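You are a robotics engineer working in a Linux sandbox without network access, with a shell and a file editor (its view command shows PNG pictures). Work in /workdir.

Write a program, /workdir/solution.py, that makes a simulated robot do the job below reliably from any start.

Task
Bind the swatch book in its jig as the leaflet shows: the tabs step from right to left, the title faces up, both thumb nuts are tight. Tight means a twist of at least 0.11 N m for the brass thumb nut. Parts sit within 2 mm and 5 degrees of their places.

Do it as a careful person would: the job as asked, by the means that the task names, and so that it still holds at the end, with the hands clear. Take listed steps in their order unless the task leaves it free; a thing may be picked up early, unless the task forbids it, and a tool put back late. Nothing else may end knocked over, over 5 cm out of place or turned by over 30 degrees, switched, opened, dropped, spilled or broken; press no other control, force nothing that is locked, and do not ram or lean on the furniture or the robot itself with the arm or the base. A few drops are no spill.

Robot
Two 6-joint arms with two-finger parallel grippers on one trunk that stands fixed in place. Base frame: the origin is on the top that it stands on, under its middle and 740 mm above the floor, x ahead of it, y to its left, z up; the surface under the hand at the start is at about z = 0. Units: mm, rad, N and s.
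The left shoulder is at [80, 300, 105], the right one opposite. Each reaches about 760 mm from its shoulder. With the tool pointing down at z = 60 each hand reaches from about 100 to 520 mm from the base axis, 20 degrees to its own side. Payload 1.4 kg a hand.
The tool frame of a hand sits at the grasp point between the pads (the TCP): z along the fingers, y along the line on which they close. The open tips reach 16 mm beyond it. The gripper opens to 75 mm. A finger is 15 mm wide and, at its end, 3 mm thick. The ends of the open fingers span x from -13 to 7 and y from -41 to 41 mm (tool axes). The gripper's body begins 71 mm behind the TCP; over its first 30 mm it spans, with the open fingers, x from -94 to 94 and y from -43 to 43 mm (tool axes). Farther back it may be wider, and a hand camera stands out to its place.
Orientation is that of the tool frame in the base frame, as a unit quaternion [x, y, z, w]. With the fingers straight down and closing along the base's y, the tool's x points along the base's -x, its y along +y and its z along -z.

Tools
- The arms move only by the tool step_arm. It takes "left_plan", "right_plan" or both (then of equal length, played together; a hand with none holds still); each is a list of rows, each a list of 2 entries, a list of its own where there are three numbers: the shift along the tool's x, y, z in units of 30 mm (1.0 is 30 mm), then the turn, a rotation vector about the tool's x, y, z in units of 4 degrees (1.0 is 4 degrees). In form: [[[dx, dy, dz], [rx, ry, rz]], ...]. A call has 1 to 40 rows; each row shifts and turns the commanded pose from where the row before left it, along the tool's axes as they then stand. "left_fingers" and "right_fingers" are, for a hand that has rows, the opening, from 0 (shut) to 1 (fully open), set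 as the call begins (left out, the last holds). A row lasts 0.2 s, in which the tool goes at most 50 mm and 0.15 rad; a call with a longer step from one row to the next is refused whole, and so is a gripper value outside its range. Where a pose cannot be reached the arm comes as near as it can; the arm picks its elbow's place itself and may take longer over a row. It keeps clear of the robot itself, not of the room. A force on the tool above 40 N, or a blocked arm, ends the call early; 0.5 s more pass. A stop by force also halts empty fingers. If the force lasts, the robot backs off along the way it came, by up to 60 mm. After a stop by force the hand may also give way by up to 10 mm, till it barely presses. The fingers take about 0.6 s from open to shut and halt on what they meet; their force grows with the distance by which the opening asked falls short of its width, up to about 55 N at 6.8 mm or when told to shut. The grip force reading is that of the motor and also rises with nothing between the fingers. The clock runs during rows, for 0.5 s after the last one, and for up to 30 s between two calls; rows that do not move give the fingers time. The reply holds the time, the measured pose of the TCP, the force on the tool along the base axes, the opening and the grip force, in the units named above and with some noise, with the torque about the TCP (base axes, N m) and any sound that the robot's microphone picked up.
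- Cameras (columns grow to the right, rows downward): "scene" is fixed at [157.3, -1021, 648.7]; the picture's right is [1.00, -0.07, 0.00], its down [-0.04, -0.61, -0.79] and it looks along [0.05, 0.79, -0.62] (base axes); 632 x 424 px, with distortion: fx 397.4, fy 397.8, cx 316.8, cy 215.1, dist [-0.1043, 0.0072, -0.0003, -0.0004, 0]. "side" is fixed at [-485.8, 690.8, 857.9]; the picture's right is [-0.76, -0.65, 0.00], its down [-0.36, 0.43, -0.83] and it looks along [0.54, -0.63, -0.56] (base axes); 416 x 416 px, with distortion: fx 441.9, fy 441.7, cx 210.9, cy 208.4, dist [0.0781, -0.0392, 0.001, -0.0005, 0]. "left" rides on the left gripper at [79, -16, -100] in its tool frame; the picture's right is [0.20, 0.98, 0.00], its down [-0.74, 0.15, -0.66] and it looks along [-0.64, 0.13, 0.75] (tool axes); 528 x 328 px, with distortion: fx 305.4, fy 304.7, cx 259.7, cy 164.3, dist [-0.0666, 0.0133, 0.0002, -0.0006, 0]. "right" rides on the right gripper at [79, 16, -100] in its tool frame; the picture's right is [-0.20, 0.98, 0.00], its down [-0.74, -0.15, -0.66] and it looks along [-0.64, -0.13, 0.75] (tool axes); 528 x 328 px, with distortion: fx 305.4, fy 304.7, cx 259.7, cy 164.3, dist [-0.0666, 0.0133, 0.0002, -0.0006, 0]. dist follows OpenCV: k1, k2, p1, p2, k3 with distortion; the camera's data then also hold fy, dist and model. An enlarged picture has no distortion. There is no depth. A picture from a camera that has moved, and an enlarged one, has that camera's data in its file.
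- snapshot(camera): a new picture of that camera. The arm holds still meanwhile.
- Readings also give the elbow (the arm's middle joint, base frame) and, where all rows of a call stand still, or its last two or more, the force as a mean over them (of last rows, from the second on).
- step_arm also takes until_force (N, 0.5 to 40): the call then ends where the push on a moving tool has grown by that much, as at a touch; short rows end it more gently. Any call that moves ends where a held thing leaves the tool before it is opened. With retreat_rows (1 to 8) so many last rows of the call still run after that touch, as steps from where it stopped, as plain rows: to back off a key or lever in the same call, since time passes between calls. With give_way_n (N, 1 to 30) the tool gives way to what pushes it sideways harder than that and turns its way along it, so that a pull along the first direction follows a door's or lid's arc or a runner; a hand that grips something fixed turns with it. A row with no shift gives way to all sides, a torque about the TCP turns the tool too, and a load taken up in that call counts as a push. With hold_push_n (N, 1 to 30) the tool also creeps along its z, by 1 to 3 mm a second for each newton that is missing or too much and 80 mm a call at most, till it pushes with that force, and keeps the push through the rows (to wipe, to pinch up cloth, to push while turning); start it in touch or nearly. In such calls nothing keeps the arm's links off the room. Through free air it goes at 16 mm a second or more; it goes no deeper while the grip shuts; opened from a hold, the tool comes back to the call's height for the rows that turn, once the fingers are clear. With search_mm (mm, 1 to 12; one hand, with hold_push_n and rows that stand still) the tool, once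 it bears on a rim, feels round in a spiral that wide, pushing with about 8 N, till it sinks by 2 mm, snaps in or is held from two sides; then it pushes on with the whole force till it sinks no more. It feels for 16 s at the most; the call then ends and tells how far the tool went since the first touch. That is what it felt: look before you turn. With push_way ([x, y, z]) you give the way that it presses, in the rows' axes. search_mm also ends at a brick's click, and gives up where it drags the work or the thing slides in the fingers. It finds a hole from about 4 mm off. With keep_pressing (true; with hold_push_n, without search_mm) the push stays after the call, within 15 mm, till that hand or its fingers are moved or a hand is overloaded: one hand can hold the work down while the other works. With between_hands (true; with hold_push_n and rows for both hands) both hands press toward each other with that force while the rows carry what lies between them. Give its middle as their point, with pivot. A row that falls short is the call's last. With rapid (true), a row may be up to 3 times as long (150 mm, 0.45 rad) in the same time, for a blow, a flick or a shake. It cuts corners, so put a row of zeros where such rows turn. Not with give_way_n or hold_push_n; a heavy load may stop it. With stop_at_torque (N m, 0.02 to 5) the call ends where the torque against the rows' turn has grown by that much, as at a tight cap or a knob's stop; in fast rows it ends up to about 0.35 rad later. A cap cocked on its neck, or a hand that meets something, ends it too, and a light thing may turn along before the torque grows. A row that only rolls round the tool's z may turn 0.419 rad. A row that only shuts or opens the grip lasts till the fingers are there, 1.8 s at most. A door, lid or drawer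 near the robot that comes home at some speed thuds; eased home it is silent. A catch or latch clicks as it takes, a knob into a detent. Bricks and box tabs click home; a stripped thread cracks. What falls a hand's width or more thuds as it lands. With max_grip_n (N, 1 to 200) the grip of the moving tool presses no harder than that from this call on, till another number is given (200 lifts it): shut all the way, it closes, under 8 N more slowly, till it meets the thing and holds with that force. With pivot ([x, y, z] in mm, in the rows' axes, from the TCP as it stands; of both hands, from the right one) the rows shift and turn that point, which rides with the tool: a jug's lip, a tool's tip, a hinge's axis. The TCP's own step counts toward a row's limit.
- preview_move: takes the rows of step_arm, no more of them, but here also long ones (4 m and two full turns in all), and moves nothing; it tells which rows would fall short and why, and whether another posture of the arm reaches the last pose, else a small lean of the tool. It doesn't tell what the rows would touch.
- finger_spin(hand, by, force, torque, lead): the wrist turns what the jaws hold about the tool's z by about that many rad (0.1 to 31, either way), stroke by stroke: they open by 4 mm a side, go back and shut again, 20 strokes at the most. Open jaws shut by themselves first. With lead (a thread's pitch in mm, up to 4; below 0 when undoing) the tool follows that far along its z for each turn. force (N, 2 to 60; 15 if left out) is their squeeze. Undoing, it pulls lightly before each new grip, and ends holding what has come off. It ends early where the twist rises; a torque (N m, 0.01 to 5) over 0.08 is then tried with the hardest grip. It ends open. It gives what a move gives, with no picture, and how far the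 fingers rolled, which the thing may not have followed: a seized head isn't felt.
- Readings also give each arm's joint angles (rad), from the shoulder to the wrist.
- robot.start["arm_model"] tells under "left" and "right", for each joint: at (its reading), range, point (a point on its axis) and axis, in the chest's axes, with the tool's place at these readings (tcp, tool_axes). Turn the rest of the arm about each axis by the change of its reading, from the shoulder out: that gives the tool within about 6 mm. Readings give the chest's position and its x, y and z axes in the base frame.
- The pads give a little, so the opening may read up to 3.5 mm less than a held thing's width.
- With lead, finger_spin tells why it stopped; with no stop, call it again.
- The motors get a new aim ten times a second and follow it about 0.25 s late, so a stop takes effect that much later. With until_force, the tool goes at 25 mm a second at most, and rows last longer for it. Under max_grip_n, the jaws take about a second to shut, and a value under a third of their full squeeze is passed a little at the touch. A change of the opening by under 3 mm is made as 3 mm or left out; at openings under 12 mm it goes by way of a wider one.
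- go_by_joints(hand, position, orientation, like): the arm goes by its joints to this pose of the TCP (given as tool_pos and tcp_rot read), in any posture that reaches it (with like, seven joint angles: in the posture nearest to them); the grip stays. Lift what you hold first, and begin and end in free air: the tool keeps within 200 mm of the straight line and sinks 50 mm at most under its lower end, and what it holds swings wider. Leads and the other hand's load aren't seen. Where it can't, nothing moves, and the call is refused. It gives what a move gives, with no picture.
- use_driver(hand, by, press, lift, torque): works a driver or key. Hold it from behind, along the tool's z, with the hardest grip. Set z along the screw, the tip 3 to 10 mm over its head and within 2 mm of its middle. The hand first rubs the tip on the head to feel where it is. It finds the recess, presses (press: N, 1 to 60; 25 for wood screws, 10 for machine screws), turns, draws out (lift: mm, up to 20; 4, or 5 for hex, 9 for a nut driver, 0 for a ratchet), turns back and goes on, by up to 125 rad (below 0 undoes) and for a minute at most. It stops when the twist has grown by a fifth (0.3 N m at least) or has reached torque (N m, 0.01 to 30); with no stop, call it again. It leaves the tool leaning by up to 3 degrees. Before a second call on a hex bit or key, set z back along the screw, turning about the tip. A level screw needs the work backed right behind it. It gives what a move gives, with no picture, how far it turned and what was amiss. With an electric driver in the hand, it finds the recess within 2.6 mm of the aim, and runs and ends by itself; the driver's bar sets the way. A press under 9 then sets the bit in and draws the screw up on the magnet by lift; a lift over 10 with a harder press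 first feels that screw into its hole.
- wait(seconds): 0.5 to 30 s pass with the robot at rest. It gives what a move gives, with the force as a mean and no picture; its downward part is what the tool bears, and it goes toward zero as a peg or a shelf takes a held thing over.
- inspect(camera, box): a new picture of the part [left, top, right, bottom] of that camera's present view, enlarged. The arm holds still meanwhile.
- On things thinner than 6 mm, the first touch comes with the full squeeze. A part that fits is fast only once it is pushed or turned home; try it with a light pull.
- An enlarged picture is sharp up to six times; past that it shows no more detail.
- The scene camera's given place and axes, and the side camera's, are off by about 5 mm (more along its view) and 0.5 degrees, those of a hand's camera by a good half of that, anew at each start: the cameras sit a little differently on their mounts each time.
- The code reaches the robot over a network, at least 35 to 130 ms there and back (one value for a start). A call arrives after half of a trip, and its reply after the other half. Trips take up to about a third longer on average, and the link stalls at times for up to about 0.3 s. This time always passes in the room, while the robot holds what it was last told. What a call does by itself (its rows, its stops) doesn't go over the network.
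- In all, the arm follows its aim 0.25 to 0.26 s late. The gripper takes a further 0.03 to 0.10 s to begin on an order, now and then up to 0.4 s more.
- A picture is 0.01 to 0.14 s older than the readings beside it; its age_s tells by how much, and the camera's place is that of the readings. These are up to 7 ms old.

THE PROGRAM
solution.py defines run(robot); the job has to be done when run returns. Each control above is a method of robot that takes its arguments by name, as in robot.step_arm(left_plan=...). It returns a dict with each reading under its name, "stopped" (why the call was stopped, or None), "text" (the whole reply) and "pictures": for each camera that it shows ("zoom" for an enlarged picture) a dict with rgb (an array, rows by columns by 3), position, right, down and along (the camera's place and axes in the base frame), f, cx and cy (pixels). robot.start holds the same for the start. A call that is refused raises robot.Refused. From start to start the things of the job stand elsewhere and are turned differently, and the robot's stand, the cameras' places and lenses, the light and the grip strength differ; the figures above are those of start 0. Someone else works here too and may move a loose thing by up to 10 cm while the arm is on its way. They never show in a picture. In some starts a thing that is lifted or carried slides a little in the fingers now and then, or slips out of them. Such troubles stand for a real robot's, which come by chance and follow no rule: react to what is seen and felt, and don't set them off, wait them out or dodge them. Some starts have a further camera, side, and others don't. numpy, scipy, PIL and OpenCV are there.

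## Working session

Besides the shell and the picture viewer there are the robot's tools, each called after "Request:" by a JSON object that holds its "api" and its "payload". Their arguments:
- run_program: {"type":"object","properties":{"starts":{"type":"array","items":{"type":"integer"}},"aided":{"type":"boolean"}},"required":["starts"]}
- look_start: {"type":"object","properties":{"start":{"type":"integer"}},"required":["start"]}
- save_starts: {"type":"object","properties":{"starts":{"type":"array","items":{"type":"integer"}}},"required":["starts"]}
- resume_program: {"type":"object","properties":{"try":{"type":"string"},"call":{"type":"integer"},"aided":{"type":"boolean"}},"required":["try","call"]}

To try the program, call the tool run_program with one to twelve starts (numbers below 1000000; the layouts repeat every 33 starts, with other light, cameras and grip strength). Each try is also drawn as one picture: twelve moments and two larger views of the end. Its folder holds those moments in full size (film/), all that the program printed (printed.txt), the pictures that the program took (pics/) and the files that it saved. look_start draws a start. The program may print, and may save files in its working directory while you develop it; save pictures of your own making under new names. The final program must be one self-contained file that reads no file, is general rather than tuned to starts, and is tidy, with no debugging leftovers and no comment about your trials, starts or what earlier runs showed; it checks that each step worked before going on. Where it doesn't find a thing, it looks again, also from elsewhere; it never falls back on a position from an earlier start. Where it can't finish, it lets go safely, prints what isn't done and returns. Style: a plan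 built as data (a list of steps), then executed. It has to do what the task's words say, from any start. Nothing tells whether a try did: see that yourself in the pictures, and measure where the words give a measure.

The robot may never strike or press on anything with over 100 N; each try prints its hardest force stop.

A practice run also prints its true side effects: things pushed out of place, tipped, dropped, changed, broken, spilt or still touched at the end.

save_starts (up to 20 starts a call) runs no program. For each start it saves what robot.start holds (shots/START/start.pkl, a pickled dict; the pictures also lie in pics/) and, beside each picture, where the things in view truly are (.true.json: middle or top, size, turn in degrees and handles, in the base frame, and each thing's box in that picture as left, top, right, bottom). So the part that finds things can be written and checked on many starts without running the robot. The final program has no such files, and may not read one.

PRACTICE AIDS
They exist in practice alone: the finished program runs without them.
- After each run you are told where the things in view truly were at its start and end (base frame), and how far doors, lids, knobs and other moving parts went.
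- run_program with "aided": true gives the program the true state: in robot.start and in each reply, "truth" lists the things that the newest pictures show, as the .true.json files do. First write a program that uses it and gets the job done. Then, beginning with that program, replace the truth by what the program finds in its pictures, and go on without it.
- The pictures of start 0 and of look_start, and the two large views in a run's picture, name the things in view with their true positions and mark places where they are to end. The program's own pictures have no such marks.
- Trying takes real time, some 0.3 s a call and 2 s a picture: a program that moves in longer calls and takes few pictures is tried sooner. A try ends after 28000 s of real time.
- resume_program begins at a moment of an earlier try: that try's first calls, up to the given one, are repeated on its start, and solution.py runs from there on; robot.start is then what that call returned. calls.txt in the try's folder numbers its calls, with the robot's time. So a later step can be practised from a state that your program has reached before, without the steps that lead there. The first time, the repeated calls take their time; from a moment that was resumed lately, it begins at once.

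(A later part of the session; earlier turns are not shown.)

```bash
cd /workdir; cat > a4.py <<'E'
import pickle,numpy as np
np.set_printoptions(precision=2,suppress=True,linewidth=220)
for s in '08':
    L=pickle.load(open(f'runs/008_start{s}/e4.pkl','rb'))
    Q=np.array([x[3] for x in L])*1000
    for j in range(6):
        per=np.arange(1.2,16,0.02); a=np.abs(np.exp(2j*np.pi*Q[:,j][None]/per[:,None]).mean(1)); k=np.argsort(-a)[:1]
        print(s,j,per[k],a[k],np.histogram(Q[:,j]-Q[:,j].mean(),np.arange(-18,18,.75))[0])
    for m in 'CE':
        l=[x for x in L if x[0]==m]; e=np.array([x[3]-x[2] for x in l])*1000
        print(np.corrcoef(e.T)); print('lag1',[round(np.corrcoef(e[1:,j],e[:-1,j])[0,1],2) for j in range(6)])
l=[x for x in L if x[0]=='C']
for j in range(6):
    t=np.array([x[2][j] for x in l])*1000; q=np.array([x[3][j] for x in l])*1000; o=np.argsort(t); m=t.mean()
    print(j,' '.join('%.1f:%.1f'%(t[i]-m,q[i]-t[i]) for i in o))
E
python3 a4.py
```

```text
0 0 [1.74] [0.32] [ 1  0  0  2  1  3  3  7  3  4  4  2  7  5  4  6  3 10  0  7  1  4  4  7 12  8  8  3  7  5  3  7  1 10  5  5  1  1  4  1  3  3  3  3  3  2  0]
0 1 [1.74] [0.38] [ 1  2  2  0  6  1  1  2  2  3  2  5  0  5  3  4 13  7  6  4 12  1  6  8  1  8  4 11  2 10 11  2  6  1  5  2  7  1  4  5  1  2  1  1  0  1  1]
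0 2 [1.72] [0.31] [ 3  1  0  4  2  0  2  5  1  3  3  3  8  4  7  3  2  2  6  6  0  6  9 13  3  6  7  4  5  3 11  2  8  1  4  9  3  7  0  2  3  4  7  0  3  2  3]
0 3 [1.76] [0.33] [ 0  5  1  1  3  0  3  2  3  3  1  5  0 10  3  5  7 11  9  2  4  8  7  7  6  9  3  7  5  4  3  0  6  4  3  2  8  1  0  9  0  5  2  2  2  1  1]
0 4 [1.74] [0.48] [ 2  3  3  5  0  6  6  2  2  2  5  1  5  1  5  8  4  4  1  9  0  6  4  1  8  3  3  2 10  4  1 14  0  9  3  6  0  2  7  2  5  1  4  4  2  1  1]
0 5 [1.74] [0.51] [ 0  2  2  0  3  1  0  6  6  5  0  9  2  2  3  0  4  6  8  0  4  4  1 21  4  8  0 12  0  6  5  0  7  5  7  0  5  6  0  6  2  3  4  5  0  0  2]
[[ 1.   -0.37  0.26 -0.04  0.44  0.82]
 [-0.37  1.   -0.6  -0.04 -0.24 -0.22]
 [ 0.26 -0.6   1.   -0.55  0.34  0.19]
 [-0.04 -0.04 -0.55  1.    0.06  0.06]
 [ 0.44 -0.24  0.34  0.06  1.    0.52]
 [ 0.82 -0.22  0.19  0.06  0.52  1.  ]]
lag1 [np.float64(0.13), np.float64(0.08), np.float64(0.32), np.float64(0.2), np.float64(-0.03), np.float64(0.2)]
[[ 1.   -0.24  0.49 -0.25  0.26  0.75]
 [-0.24  1.   -0.6  -0.17 -0.16 -0.17]
 [ 0.49 -0.6   1.   -0.33  0.39  0.39]
 [-0.25 -0.17 -0.33  1.   -0.22 -0.09]
 [ 0.26 -0.16  0.39 -0.22  1.    0.35]
 [ 0.75 -0.17  0.39 -0.09  0.35  1.  ]]
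lag1 [np.float64(0.23), np.float64(0.36), np.float64(0.19), np.float64(-0.33), np.float64(-0.05), np.float64(0.33)]
8 0 [1.74] [0.34] [ 0  2  0  6  3  4  4  1  5  1  6  2  2  3  2  8  6  4  3  4  2  4 10  4  6  2  3 10  7 12  4  2  2  0 10  3  4  4  8  0  5  5  1  4  1  1  1]
8 1 [1.76] [0.32] [ 4  2  1  3  0  1  0  0  2  3  3  1  3  2  6  5  1 10  5 11  0  9  3  2  7  5  5  8  5  4  2  9  2  8  5  2  8  2  2  1  0  1  5  6  0  3  1]
8 2 [1.76] [0.28] [ 3  1  4  1  0  1  4  3  2  3  3  3  6  1  1  2  2  3  7  9  4 13  0 11  9 11  5  3  7  5  7  7  2  7  5 10  3 11  3  4  3  0  1  2  0  0  0]
8 3 [1.74] [0.3] [ 2  0  1  0  0  3  4  3  2  3  6  2  7  6  2  6  1  2  2 16  4  7 12 10  7  4  7  7  6 11  0  9  4  5  2  9  3  4  5  0  3  1  3  1  1  1  1]
8 4 [1.74] [0.42] [4 0 5 3 3 0 3 2 5 1 1 4 2 6 0 4 2 2 4 1 9 0 6 5 2 8 0 6 4 1 6 8 4 0 4 4 5 5 0 7 2 3 1 5 3 1 4]
8 5 [1.74] [0.58] [ 5  3  0  0  5  0  0  2  0  0  0  2  0  0  0  0  6  0  1  5  7  4  1  6  0  7  3  0  6  0 10  0  8  2  1  8  7  8  0  9  1  3  4  0  6  0 12]
[[ 1.   -0.07 -0.03  0.01  0.27  0.79]
 [-0.07  1.   -0.79  0.35 -0.04  0.12]
 [-0.03 -0.79  1.   -0.65  0.06 -0.16]
 [ 0.01  0.35 -0.65  1.   -0.03  0.  ]
 [ 0.27 -0.04  0.06 -0.03  1.    0.32]
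 [ 0.79  0.12 -0.16  0.    0.32  1.  ]]
lag1 [np.float64(0.25), np.float64(-0.05), np.float64(0.06), np.float64(0.25), np.float64(0.01), np.float64(0.43)]
[[ 1.   -0.14  0.04  0.02  0.61  0.71]
 [-0.14  1.   -0.59  0.02 -0.06 -0.2 ]
 [ 0.04 -0.59  1.   -0.4  -0.05  0.13]
 [ 0.02  0.02 -0.4   1.    0.08  0.09]
 [ 0.61 -0.06 -0.05  0.08  1.    0.54]
 [ 0.71 -0.2   0.13  0.09  0.54  1.  ]]
lag1 [np.float64(0.47), np.float64(0.42), np.float64(0.06), np.float64(0.13), np.float64(0.64), np.float64(0.41)]
0 -22.4:-2.5 -22.3:-1.7 -15.5:-2.6 -14.6:-3.8 -13.9:0.8 -12.6:-3.4 -12.3:-0.7 -10.6:2.6 -10.1:-2.8 -8.2:-3.1 -7.8:-0.6 -7.0:-5.6 -4.8:-0.7 -3.9:-0.6 -3.7:1.2 -3.6:-2.7 -3.6:-5.8 -3.3:-5.7 -2.8:-0.0 -1.3:-1.8 -0.9:-5.1 -0.2:-6.1 2.4:-2.8 3.1:-3.6 3.7:-3.8 4.8:-1.7 5.2:-7.3 5.3:-0.3 6.0:-6.3 7.9:1.9 8.5:-5.3 10.8:3.8 13.7:-6.1 13.8:-2.1 13.9:2.8 14.4:-4.6 15.1:1.3 17.1:4.8 17.2:-5.5 22.7:-4.5
1 -22.0:-2.3 -21.6:-2.9 -17.2:-5.7 -16.1:-7.1 -15.3:-8.7 -14.8:-10.4 -12.9:-0.8 -11.6:-0.2 -11.1:-2.7 -10.8:-6.5 -9.8:-1.8 -9.0:-4.4 -8.8:-2.1 -7.0:-8.9 -6.4:-4.8 -4.7:-0.1 -3.9:-9.1 -3.8:-7.2 -2.3:-9.9 0.5:1.5 3.9:-5.7 4.3:-8.0 5.1:-10.3 5.4:-8.3 5.6:-3.0 6.6:-0.1 7.8:-2.6 8.3:-8.3 9.3:-4.4 9.8:-1.9 11.1:-7.9 11.5:-2.5 11.7:-8.2 12.4:-6.3 12.9:1.1 14.4:-6.6 14.5:-5.0 15.8:-10.2 18.7:-3.2 19.6:3.5
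2 -28.9:3.1 -26.6:-6.3 -22.1:-5.6 -14.2:-13.8 -14.1:-3.6 -13.5:-5.8 -10.2:-11.1 -9.9:-7.5 -8.1:0.3 -5.9:0.4 -5.8:-5.9 -5.8:-7.2 -5.0:-5.9 -4.7:1.6 -4.5:3.2 -3.3:-9.0 -2.8:-11.7 -2.2:-11.3 -1.9:-8.0 -1.2:-5.2 -0.1:-10.5 0.5:3.1 1.3:-1.9 2.1:0.1 4.4:-0.3 5.1:-5.3 5.1:2.7 6.2:-6.6 8.1:-2.8 8.6:-5.5 10.0:-6.3 10.7:-1.8 11.9:-5.3 13.3:-0.4 14.0:-6.4 14.4:-7.5 15.4:-5.0 16.2:-5.3 21.1:3.2 22.5:-6.4
3 -13.4:-2.5 -9.5:1.2 -9.5:-1.3 -9.4:-2.9 -9.4:-0.0 -9.0:-1.5 -7.6:2.8 -7.4:-4.3 -7.4:6.0 -7.3:-7.2 -7.1:0.8 -6.9:-0.4 -5.9:1.1 -5.0:-3.7 -4.5:-4.7 -3.0:1.6 -2.6:1.0 -2.0:3.6 -1.6:-0.0 -1.4:-3.5 -0.8:0.3 0.2:1.3 1.0:-0.7 1.2:-0.9 2.0:-2.5 2.4:-1.2 3.5:-3.0 3.6:0.1 3.9:0.2 4.7:-0.3 5.5:-4.7 7.4:-4.5 8.7:-3.0 8.9:4.0 9.7:-1.9 11.6:-1.1 12.5:-1.8 12.7:-1.9 14.5:-2.5 17.0:-4.3
4 -17.8:5.4 -14.7:1.6 -11.7:0.9 -11.5:5.5 -11.2:3.5 -9.6:3.9 -8.7:2.8 -8.0:3.4 -7.6:6.5 -6.7:1.0 -6.4:4.3 -6.0:3.5 -5.3:4.1 -3.7:4.4 -1.9:4.8 -1.1:3.9 -0.9:-0.1 -0.4:3.8 0.4:1.2 0.6:4.2 0.9:1.9 0.9:1.8 1.0:3.6 1.1:4.1 2.0:2.8 2.3:2.5 3.3:4.0 3.6:6.2 5.4:2.5 7.1:2.6 8.0:4.5 8.6:4.6 8.9:1.1 8.9:4.5 9.4:2.6 9.9:2.8 10.1:7.9 12.8:5.3 13.7:5.2 14.2:2.9
5 -14.7:1.6 -13.3:2.2 -9.7:-2.0 -9.3:-4.0 -9.1:-4.4 -8.6:-0.1 -7.8:-2.1 -7.6:3.1 -5.9:-2.3 -5.5:-4.6 -5.2:-0.9 -4.8:-1.5 -4.1:-6.0 -4.0:-2.5 -3.4:0.6 -1.7:-4.5 -1.0:-5.7 -0.4:-5.8 -0.4:-2.5 0.3:-8.4 1.1:-0.2 1.3:2.9 2.1:1.8 2.7:-3.8 3.0:-6.1 3.0:0.8 3.4:-3.0 4.3:-3.2 5.1:-0.7 5.4:-4.7 5.6:3.3 5.9:-4.0 6.3:-4.1 6.4:-4.3 6.7:-4.8 7.4:3.6 9.4:-1.6 10.1:-2.2 13.0:-0.6 14.3:-1.4
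```

```bash
cd /workdir; ls; cat base.py; echo ------; cat vis.py
```

```text
a4.py
base.py
e1.py
e2.py
e3.py
e4.py
g1.py
g2.py
g3.py
g4.py
g5.py
jigposes0.pkl
jigposes5.pkl
jigposes8.pkl
lay.py
mont.py
obs_jig.pkl
pics
runs
shots
solution.py
start0
v
vis.py
import numpy as np, cv2, time, pickle
from scipy.spatial.transform import Rotation as Rot
np.set_printoptions(precision=2,suppress=True,linewidth=200)
def down(yaw,tilt=0):
    a=np.radians(yaw)
    R=np.array([[np.cos(a),np.sin(a),0],[np.sin(a),-np.cos(a),0],[0,0,-1]]).T
    return R@Rot.from_rotvec([0,-np.radians(tilt),0]).as_matrix()
class Arm:
    def __init__(s,robot,side):
        s.r=robot; s.side=side; s.take(robot.start); s.cp=s.p.copy(); s.cR=s.R.copy()
    def take(s,r):
        s.last=r; s.p=np.array(r[s.side+'_tool_pos']); s.R=Rot.from_quat(r[s.side+'_tcp_rot']).as_matrix()
        s.f=np.array(r[s.side+'_ft_force']); s.gap=r[s.side+'_finger_gap']; s.q=np.array(r[s.side+'_joint angles'])
    def rows(s,p,R,v=40,n=None):
        dp=np.array(p,float)-s.cp; w=Rot.from_matrix(s.cR.T@R).as_rotvec()
        n=n or int(max(1,np.ceil(np.linalg.norm(dp)/v),np.ceil(np.linalg.norm(w)/0.13)))
        out=[]; Rk=s.cR
        for k in range(n):
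            out.append([(Rk.T@dp/n/30).tolist(),(np.degrees(w)/n/4).tolist()]); Rk=Rk@Rot.from_rotvec(w/n).as_matrix()
        s.cp=np.array(p,float); s.cR=R
        return out
    def go(s,p,R=None,v=40,n=None,fingers=None,hold=0,**kw):
        R=s.cR if R is None else R
        rows=s.rows(p,R,v,n)+[[[0,0,0],[0,0,0]]]*hold
        if fingers is not None: kw[s.side+'_fingers']=fingers
        t=time.time()
        r=s.r.step_arm(**{s.side+'_plan':rows},**kw); s.take(r)
        print(s.side,'cmd',s.cp,'err',s.p-s.cp,'rot',np.degrees(Rot.from_matrix(s.R@s.cR.T).as_rotvec()),'f',s.f,'gap',s.gap,'t',r['time_s'],'stop',r['stopped'],'wall %.2f'%(time.time()-t),list(r['pictures']) if 'pictures' in r else None)
        return r
def proj(p,X):
    d=np.array(X,float)-p['position']; x=d@p['right']/(d@p['along']); y=d@p['down']/(d@p['along'])
    k=p.get('dist',[0,0,0,0,0]); r2=x*x+y*y; s=1+k[0]*r2+k[1]*r2*r2
    return np.array([p['cx']+p['f']*x*s,p['cy']+p['f']*y*s])
J6=[0,1,3,4,5,6]
def rodr(w):
    return cv2.Rodrigues(np.asarray(w,float).reshape(3,1))[0]
def rlog(R):
    return Rot.from_matrix(R).as_rotvec()
class Kin:
    def __init__(s,start,side):
        m=start['arm_model'][side]; c=np.array(start['chest position']); C=np.array(start['chest axes']).T
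        s.q0=np.array(m['at'])[J6]; s.rng=np.array(m['range'])[J6]
        s.pt=np.array(m['point'])[J6]@C.T+c; s.ax=np.array(m['axis'])[J6]@C.T; s.ax/=np.linalg.norm(s.ax,axis=1)[:,None]
        s.p0=C@np.array(m['tcp'])+c; s.R0=Rot.from_matrix(C@np.array(m['tool_axes']).T).as_matrix()
    def fk(s,q,jac=False):
        R=np.eye(3); t=np.zeros(3); ax=[]; pt=[]
        for i in range(6):
            ax.append(R@s.ax[i]); pt.append(R@s.pt[i]+t)
            Ri=rodr(s.ax[i]*(q[i]-s.q0[i])); t=t+R@(s.pt[i]-Ri@s.pt[i]); R=R@Ri
        p=R@s.p0+t; R=R@s.R0
        if not jac: return p,R
        ax=np.array(ax); return p,R,np.vstack([np.cross(ax,p-np.array(pt)).T,ax.T])
    def ik(s,p,R,q):
        q=np.array(q,float)
        for it in range(60):
            pp,RR,J=s.fk(q,True); e=np.r_[p-pp,200*rlog(R@RR.T)]; J[3:]*=200
            if np.linalg.norm(e)<1e-3: break
            d=np.linalg.solve(J.T@J+np.eye(6)*4,J.T@e); d*=min(1,0.4/np.abs(d).max()); q+=d
        return q,np.linalg.norm(e)
------
import numpy as np, cv2, pickle
from scipy.spatial.transform import Rotation as Rot
np.set_printoptions(precision=2,suppress=True,linewidth=200)
def rodr(w): return cv2.Rodrigues(np.asarray(w,float).reshape(3,1))[0]
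def rlog(R): return Rot.from_matrix(R).as_rotvec()
def pose(R=np.eye(3),p=(0,0,0)):
    T=np.eye(4); T[:3,:3]=R; T[:3,3]=p; return T
def flat(x,y,z,yaw): return pose(rodr([0,0,yaw]),(x,y,z))
def inv(T): return pose(T[:3,:3].T,-T[:3,:3].T@T[:3,3])
def app(T,X): return np.asarray(X,float)@T[:3,:3].T+T[:3,3]
class View:
    def __init__(s,pic):
        s.rgb=np.asarray(pic['rgb']); s.img=s.rgb.astype(np.float32)
        s.f=np.array([pic['f'],pic.get('fy',pic['f'])]); s.c=np.array([pic['cx'],pic['cy']]); s.k=np.array(pic.get('dist',np.zeros(5)),float)
        s.T=pose(Rot.from_matrix(np.c_[pic['right'],pic['down'],pic['along']]).as_matrix(),pic['position'])
        s.h,s.w=s.rgb.shape[:2]
    def project(s,X):
        z=np.maximum(X[...,2],1.0); x=X[...,0]/z; y=X[...,1]/z; r2=x*x+y*y; k=s.k; q=np.minimum(r2,1.5)
        g=1+q*(k[0]+q*(k[1]+q*k[4]))
        return np.stack([x*g+2*k[2]*x*y+k[3]*(r2+2*x*x),y*g+k[2]*(r2+2*y*y)+2*k[3]*x*y],-1)*s.f+s.c
    def rays(s,uv):
        K=np.array([[s.f[0],0,s.c[0]],[0,s.f[1],s.c[1]],[0,0,1]])
        n=cv2.undistortPoints(np.asarray(uv,float).reshape(-1,1,2),K,s.k)[:,0]; return np.c_[n,np.ones(len(n))]
    def inside(s,uv,m=2): return (uv[...,0]>m)&(uv[...,1]>m)&(uv[...,0]<s.w-1-m)&(uv[...,1]<s.h-1-m)
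    def sample(s,uv,img=None):
        uv=uv.astype(np.float32); return cv2.remap(s.img if img is None else img,uv[...,0],uv[...,1],cv2.INTER_LINEAR,borderMode=cv2.BORDER_REPLICATE)
def seg(a,b,n,trim=0.08):
    a=np.array(a,float); b=np.array(b,float); t=np.linspace(trim,1-trim,n)[:,None]
    return a+(b-a)*t,np.tile((b-a)/np.linalg.norm(b-a),(n,1))
def ring(c,r,n,a0=0,a1=2*np.pi):
    a=a0+(a1-a0)*(np.arange(n)+.5)/n; z=np.zeros(n)
    return np.array(c,float)+r*np.c_[np.cos(a),np.sin(a),z],np.c_[-np.sin(a),np.cos(a),z]
def blocked(P,eye,lo,hi):
    d=eye-P; d=np.where(np.abs(d)<1e-9,1e-9,d); a=(lo-P)/d; b=(hi-P)/d
    t0=np.minimum(a,b).max(1); t1=np.maximum(a,b).min(1)
    return (t1>np.maximum(t0,1e-3))&(t0<1)
def candidates(v,uv,nrm,r,thr=3.0):
    s=np.arange(-r-3,r+3.01,0.5); tg=np.c_[-nrm[:,1],nrm[:,0]]
    prof=sum(v.sample(uv[:,None]+s[None,:,None]*nrm[:,None]+k*tg[:,None]) for k in (-1,0,1))/3
    k=np.arange(-4,5); w=k*np.exp(-k*k/(2*1.4**2)); w=(w/(w@k)*2).astype(np.float32)
    g=np.linalg.norm(cv2.filter2D(prof,-1,w[None]),axis=2)
    a,b,c=g[:,5:-7],g[:,6:-6],g[:,7:-5]
    ok=(b>a)&(b>=c)&(b>thr)
    off=s[6:-6]+0.25*(a-c)/np.minimum(a-2*b+c,-1e-6)
    return np.where(ok,off,1e3),np.where(ok,b,0)
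def measure(v,T,P,D,r):
    X=app(T,P); uv=v.project(X); t=v.project(X+0.1*D@T[:3,:3].T)-uv; t/=np.linalg.norm(t,axis=1)[:,None]+1e-12
    n=np.c_[-t[:,1],t[:,0]]; off,g=candidates(v,uv,n,r)
    return uv,n,off,g
def draw(v,items,s=3,col=(0,0,255)):
    im=cv2.resize(v.rgb[...,::-1].copy(),None,fx=s,fy=s,interpolation=cv2.INTER_CUBIC)
    for uv,c in items:
        for u in uv:
            if np.all(np.abs(u)<5000): cv2.circle(im,tuple(np.round(((u+.5)*s-.5)*16).astype(int)),16,c,-1,cv2.LINE_AA,4)
    return im
```

```bash
cd /workdir; cat g3.py; echo -----; cat g5.py; echo -----; cat e4.py; echo ----; cat lay.py; cat mont.py
```

```text
from vis import *
from mont import mont
from scipy.optimize import least_squares
import sys
G0=dict(px=95,py=45,pz=8,cx=75,cy=28,cz=11,ex0=75.5,ex1=87.5,ey=25,bz=10.5,sx0=40,sx1=70,sy0=28.6,sy1=40.8,ox=40,oy=16,r=2.5)
def model(G,eye):
    S=[];g=type('g',(),G)
    def rect(x0,x1,y0,y1,z,nx,ny,skip=()):
        for k,(a,b,n) in enumerate((((x0,y0),(x1,y0),nx),((x1,y0),(x1,y1),ny),((x1,y1),(x0,y1),nx),((x0,y1),(x0,y0),ny))):
            if k not in skip: S.append(seg((*a,z),(*b,z),n))
    rect(-g.px,g.px,-g.py,g.py,g.pz,30,15); rect(-g.cx,g.cx,-g.cy,g.cy,g.cz,24,10)
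    for s in (1,-1):
        rect(s*g.ex0,s*g.ex1,-g.ey,g.ey,g.bz,4,10,(3,))
        for t in (1,-1): rect(s*g.sx0,s*g.sx1,t*g.sy0,t*g.sy1,g.bz,8,4,(0,))
        c=np.array([s*g.ox,g.oy,0]); d=(eye-c)[:2]; d/=np.linalg.norm(d); n=np.array([-d[1],d[0],0])
        for t in (1,-1): S.append(seg(c+t*g.r*n+[0,0,11],c+t*g.r*n+[0,0,48],12))
    return np.vstack([s[0] for s in S]),np.vstack([s[1] for s in S])
def dark(v,uv,n):
    m=(cv2.GaussianBlur(v.img.max(2),(0,0),1)<62).astype(np.uint8); m=cv2.morphologyEx(m,cv2.MORPH_OPEN,np.ones((3,3)))
    k,l=cv2.connectedComponents(m); m=np.isin(l,[i for i in np.unique(l[-1]) if i>0]).astype(np.uint8)
    return v.sample(uv[None],cv2.dilate(m,np.ones((9,9))).astype(np.float32))[0]>0
def fit(v,T,P,D,rs):
    for r in rs:
        uv,n,off,g=measure(v,T,P,D,r); ok=v.inside(uv)&~dark(v,uv,n)
        for it in range(4):
            X=app(T,P); u=v.project(X); cur=((u-uv)*n).sum(1); e=off-cur[:,None]
            k=np.argmax(np.minimum(g,15)*np.exp(-e*e/(2*(r/2)**2)),1); e=e[np.arange(len(e)),k]
            w=ok*np.maximum(0,1-(e/r)**2)**2*np.minimum(g[np.arange(len(e)),k]/8,1)
            a=np.c_[n*v.f/X[:,2:],np.zeros(len(X))]; a[:,2]=-(a[:,:2]*X[:,:2]).sum(1)/X[:,2]
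            J=np.c_[a,np.cross(X-T[:3,3],a)]
            d=np.linalg.solve(J.T@(J*w[:,None])+np.diag([.01]*3+[100]*3),J.T@(w*np.where(w>0,e,0)))
            T=pose(rodr(d[3:])@T[:3,:3],T[:3,3]+d[:3])
    return T,(w>0.3)&(np.abs(e)<0.7),ok,u+n*np.where(w>0,e,0)[:,None],n
if __name__=='__main__':
  Tj=flat(264,-220,0,-np.pi/2); ims=[]; obs=[]
  for run in ('0','5','8'):
    d,_=pickle.load(open(f'runs/007_start{run}/e3.pkl','rb'))
    for i,x in enumerate(d[:12]):
        v=View(x['pic']); T0=inv(v.T)@Tj; P,D=model(G0,inv(T0)[:3,3]); best=None
        for dx in (-.06,-.03,0,.03,.06):
          for dy in (-.06,-.03,0,.03,.06):
            T,inl,ok,u,n=fit(v,pose(rodr([dx,dy,0]))@T0,P,D,[10,6,3,1.5])
            if best is None or inl.sum()>best[1].sum(): best=(T,inl,ok,u,n)
        T,inl,ok,u,n=best
        tool=pose(x['R'],x['p']); true=Tj@inv(T)@inv(v.T)@tool
        print(run,i,inl.sum(),ok.sum(),'dp',true[:3,3]-x['p'],'dr',np.degrees(rlog(true[:3,:3]@x['R'].T)),'q',x['q'])
        obs.append((v,T,inl,u,n,x,run))
        if run=='0' and i in (1,4,8,11): uu=v.project(app(T,P)); ims.append(draw(v,[(uu[inl],(0,255,0)),(uu[ok&~inl],(0,0,255))],2))
  mont(ims,2,'v/m.png'); pickle.dump(obs,open('obs_jig.pkl','wb'))
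-----
from vis import *
from base import Kin,J6
from scipy.optimize import least_squares
Tj=flat(264,-220,0,-np.pi/2)
for run in '058':
    O=pickle.load(open(f'jigposes{run}.pkl','rb')); K=Kin(pickle.load(open(f'shots/{run}/start.pkl','rb')),'right')
    D=[]
    for x,T in O:
        v=View(x['pic']); tool=pose(x['R'],x['p']); true=Tj@inv(T)@inv(v.T)@tool
        p,R,J=K.fk(x['q'][J6],True); qc,_=K.ik(x['cp'],x['cR'],x['q'][J6])
        D.append((np.r_[true[:3,3]-x['p'],rlog(true[:3,:3]@x['R'].T)],J,x['R'],np.sign(qc-x['q'][J6]),qc-x['q'][J6]))
        #print((inv(tool)@v.T)[:3,3])
    for name,mk in (('joint+mount',lambda e,J,R,s,d:np.c_[J,np.kron(np.eye(2),R)]),('world+mount',lambda e,J,R,s,d:np.c_[np.eye(6),np.kron(np.eye(2),R)]),('joint+world+mount',lambda e,J,R,s,d:np.c_[J,np.eye(6)[:,:3],np.kron(np.eye(2),R)]),('joint+mount+back',lambda e,J,R,s,d:np.c_[J,np.kron(np.eye(2),R),J*s])):
        W=np.tile([1,1,1,150,150,150],len(D)); A=np.vstack([mk(*d) for d in D])*W[:,None]; b=np.concatenate([d[0] for d in D])*W
        sc=np.linalg.norm(A,axis=0); x=np.linalg.solve((A/sc).T@(A/sc)+1e-4*np.eye(A.shape[1]),(A/sc).T@b)/sc
        r=(b-A@x).reshape(-1,6); print(run,name,r.std(0),'\n    ',np.where(np.abs(sc)>20,np.degrees(x),x))
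        if name=='joint+world+mount': print(np.c_[r,[d[4]*1000 for d in D]])
-----
def run(robot):
    A=Arm(robot,'right'); K=Kin(robot.start,'right'); log=[]; rng=np.random.default_rng(0)
    A.cp=np.array([264,-220,110.]); A.cR=down(200)
    r=robot.go_by_joints(hand='right',position=A.cp.tolist(),orientation=Rot.from_matrix(A.cR).as_quat().tolist()); A.take(r); print(r['text'])
    A.go([264,-220,100],down(270))
    qc,_=K.ik(A.cp,A.cR,A.q[J6])
    def now():
        q=A.q[J6].copy(); p,R,J=K.fk(q,True); e=np.r_[(A.p-p)/.05,rlog(A.R@R.T)/.0006]; J=J/np.array([.05]*3+[.0006]*3)[:,None]
        return q+np.linalg.solve(J.T@J+np.eye(6)/.0003**2,J.T@e)
    def goq(*qs):
        rows=[]
        for q in qs: rows+=A.rows(*K.fk(q))
        A.take(robot.step_arm(right_plan=rows)); return now()
    m=1e-3; up=[];dn=[]
    for k in range(3):
        c=qc+40*m; up.append(c-goq(c)); c=qc-40*m; dn.append(c-goq(c))
    print(np.array(up)*1000,np.array(dn)*1000); up=np.mean(up,0); dn=np.mean(dn,0); mid=(up+dn)/2
    q=now()
    for mode in 'ABCDE':
        for k in range(40):
            s=np.where(rng.random(6)<0.5+(qc-q)/m/30,1,-1); d=s*rng.uniform(1,14,6)*m; lag=np.where(s>0,up,dn); t=q+d
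            if mode=='A': c=[t+lag]
            if mode=='B': c=[t+lag+s*4*m,t+lag]
            if mode=='C': c=[t+dn-15*m,t+dn-15*m,t+up]
            if mode=='D': c=[t+lag+s*10*m,t+mid]
            if mode=='E': c=[t+mid+(up-dn)/2*a*(-1)**i for i,a in enumerate((2.5,2.2,2.,1.8,1.6,1.4,1.2,1.))]
            q2=goq(*c); log.append((mode,q,t,q2,up,dn)); q=q2
    pickle.dump(log,open('e4.pkl','wb'))
----
import json, glob, pickle, numpy as np, cv2
from mont import mont
ims=[]
COL={'black':(30,30,30),'purple':(160,50,110),'blue':(200,80,30),'teal':(150,150,20),'green':(50,150,50),'yellow':(30,210,230),'orange':(30,120,240),'red':(30,30,210),'white':(255,255,255),'brown':(40,70,110),'silver':(200,200,200),'brass':(0,180,200),'back':(100,100,100),'slatted':(120,170,200)}
for s in range(33):
    T=json.load(open(f'shots/{s}/pics/000_scene.true.json'))['things']
    d=pickle.load(open(f'shots/{s}/start.pkl','rb'))
    print(s, list(d['pictures']), np.round(d['pictures']['scene']['position']), d['pictures']['scene']['rgb'].shape, d['pictures']['left']['rgb'].shape, round(d['pictures']['left']['f']), d['left_tool_pos'], d['right_tool_pos'],d['arm_model']['left']['point'][0],d['arm_model']['right']['point'][0], d['chest position'])
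    print('    ',' '.join(f"{t['name'].split()[0][:4]}({t['centre'][0]:.0f},{t['centre'][1]:.0f},{t['yaw']:.0f})" for t in T))
    im=np.full((260,460,3),170,np.uint8)
    P=lambda x,y:(int(230-y*0.3),int(230-x*0.3))
    for t in T[::-1]:
        c=np.array(t['centre'][:2]); a=np.radians(t['yaw']); R=np.array([[np.cos(a),-np.sin(a)],[np.sin(a),np.cos(a)]])
        pts=[P(*(c+R@(np.array(t['size'][:2])*k/2))) for k in ((1,1),(1,-1),(-1,-1),(-1,1))]
        cv2.fillPoly(im,[np.array(pts)],COL.get(t['name'].split()[0],(255,0,255)))
    for y in (300,-300): cv2.circle(im,P(60,y),10,(0,0,0),1)
    cv2.putText(im,str(s),(5,20),0,0.7,(0,0,0),2)
    ims.append(im)
mont(ims,4,'v/m.png')
import sys, cv2, numpy as np
def mont(files, cols, out, scale=1.0):
    ims=[cv2.imread(f) if isinstance(f,str) else f for f in files]
    ims=[cv2.resize(i,None,fx=scale,fy=scale,interpolation=cv2.INTER_AREA if scale<1 else cv2.INTER_CUBIC) if scale!=1 else i for i in ims]
    h=max(i.shape[0] for i in ims); w=max(i.shape[1] for i in ims)
    rows=(len(ims)+cols-1)//cols
    M=np.zeros((rows*h,cols*w,3),np.uint8)
    for k,i in enumerate(ims):
        M[(k//cols)*h:(k//cols)*h+i.shape[0],(k%cols)*w:(k%cols)*w+i.shape[1]]=i
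    cv2.imwrite(out,M)
if __name__=='__main__':
    mont(sys.argv[4:],int(sys.argv[2]),sys.argv[1],float(sys.argv[3]))
```

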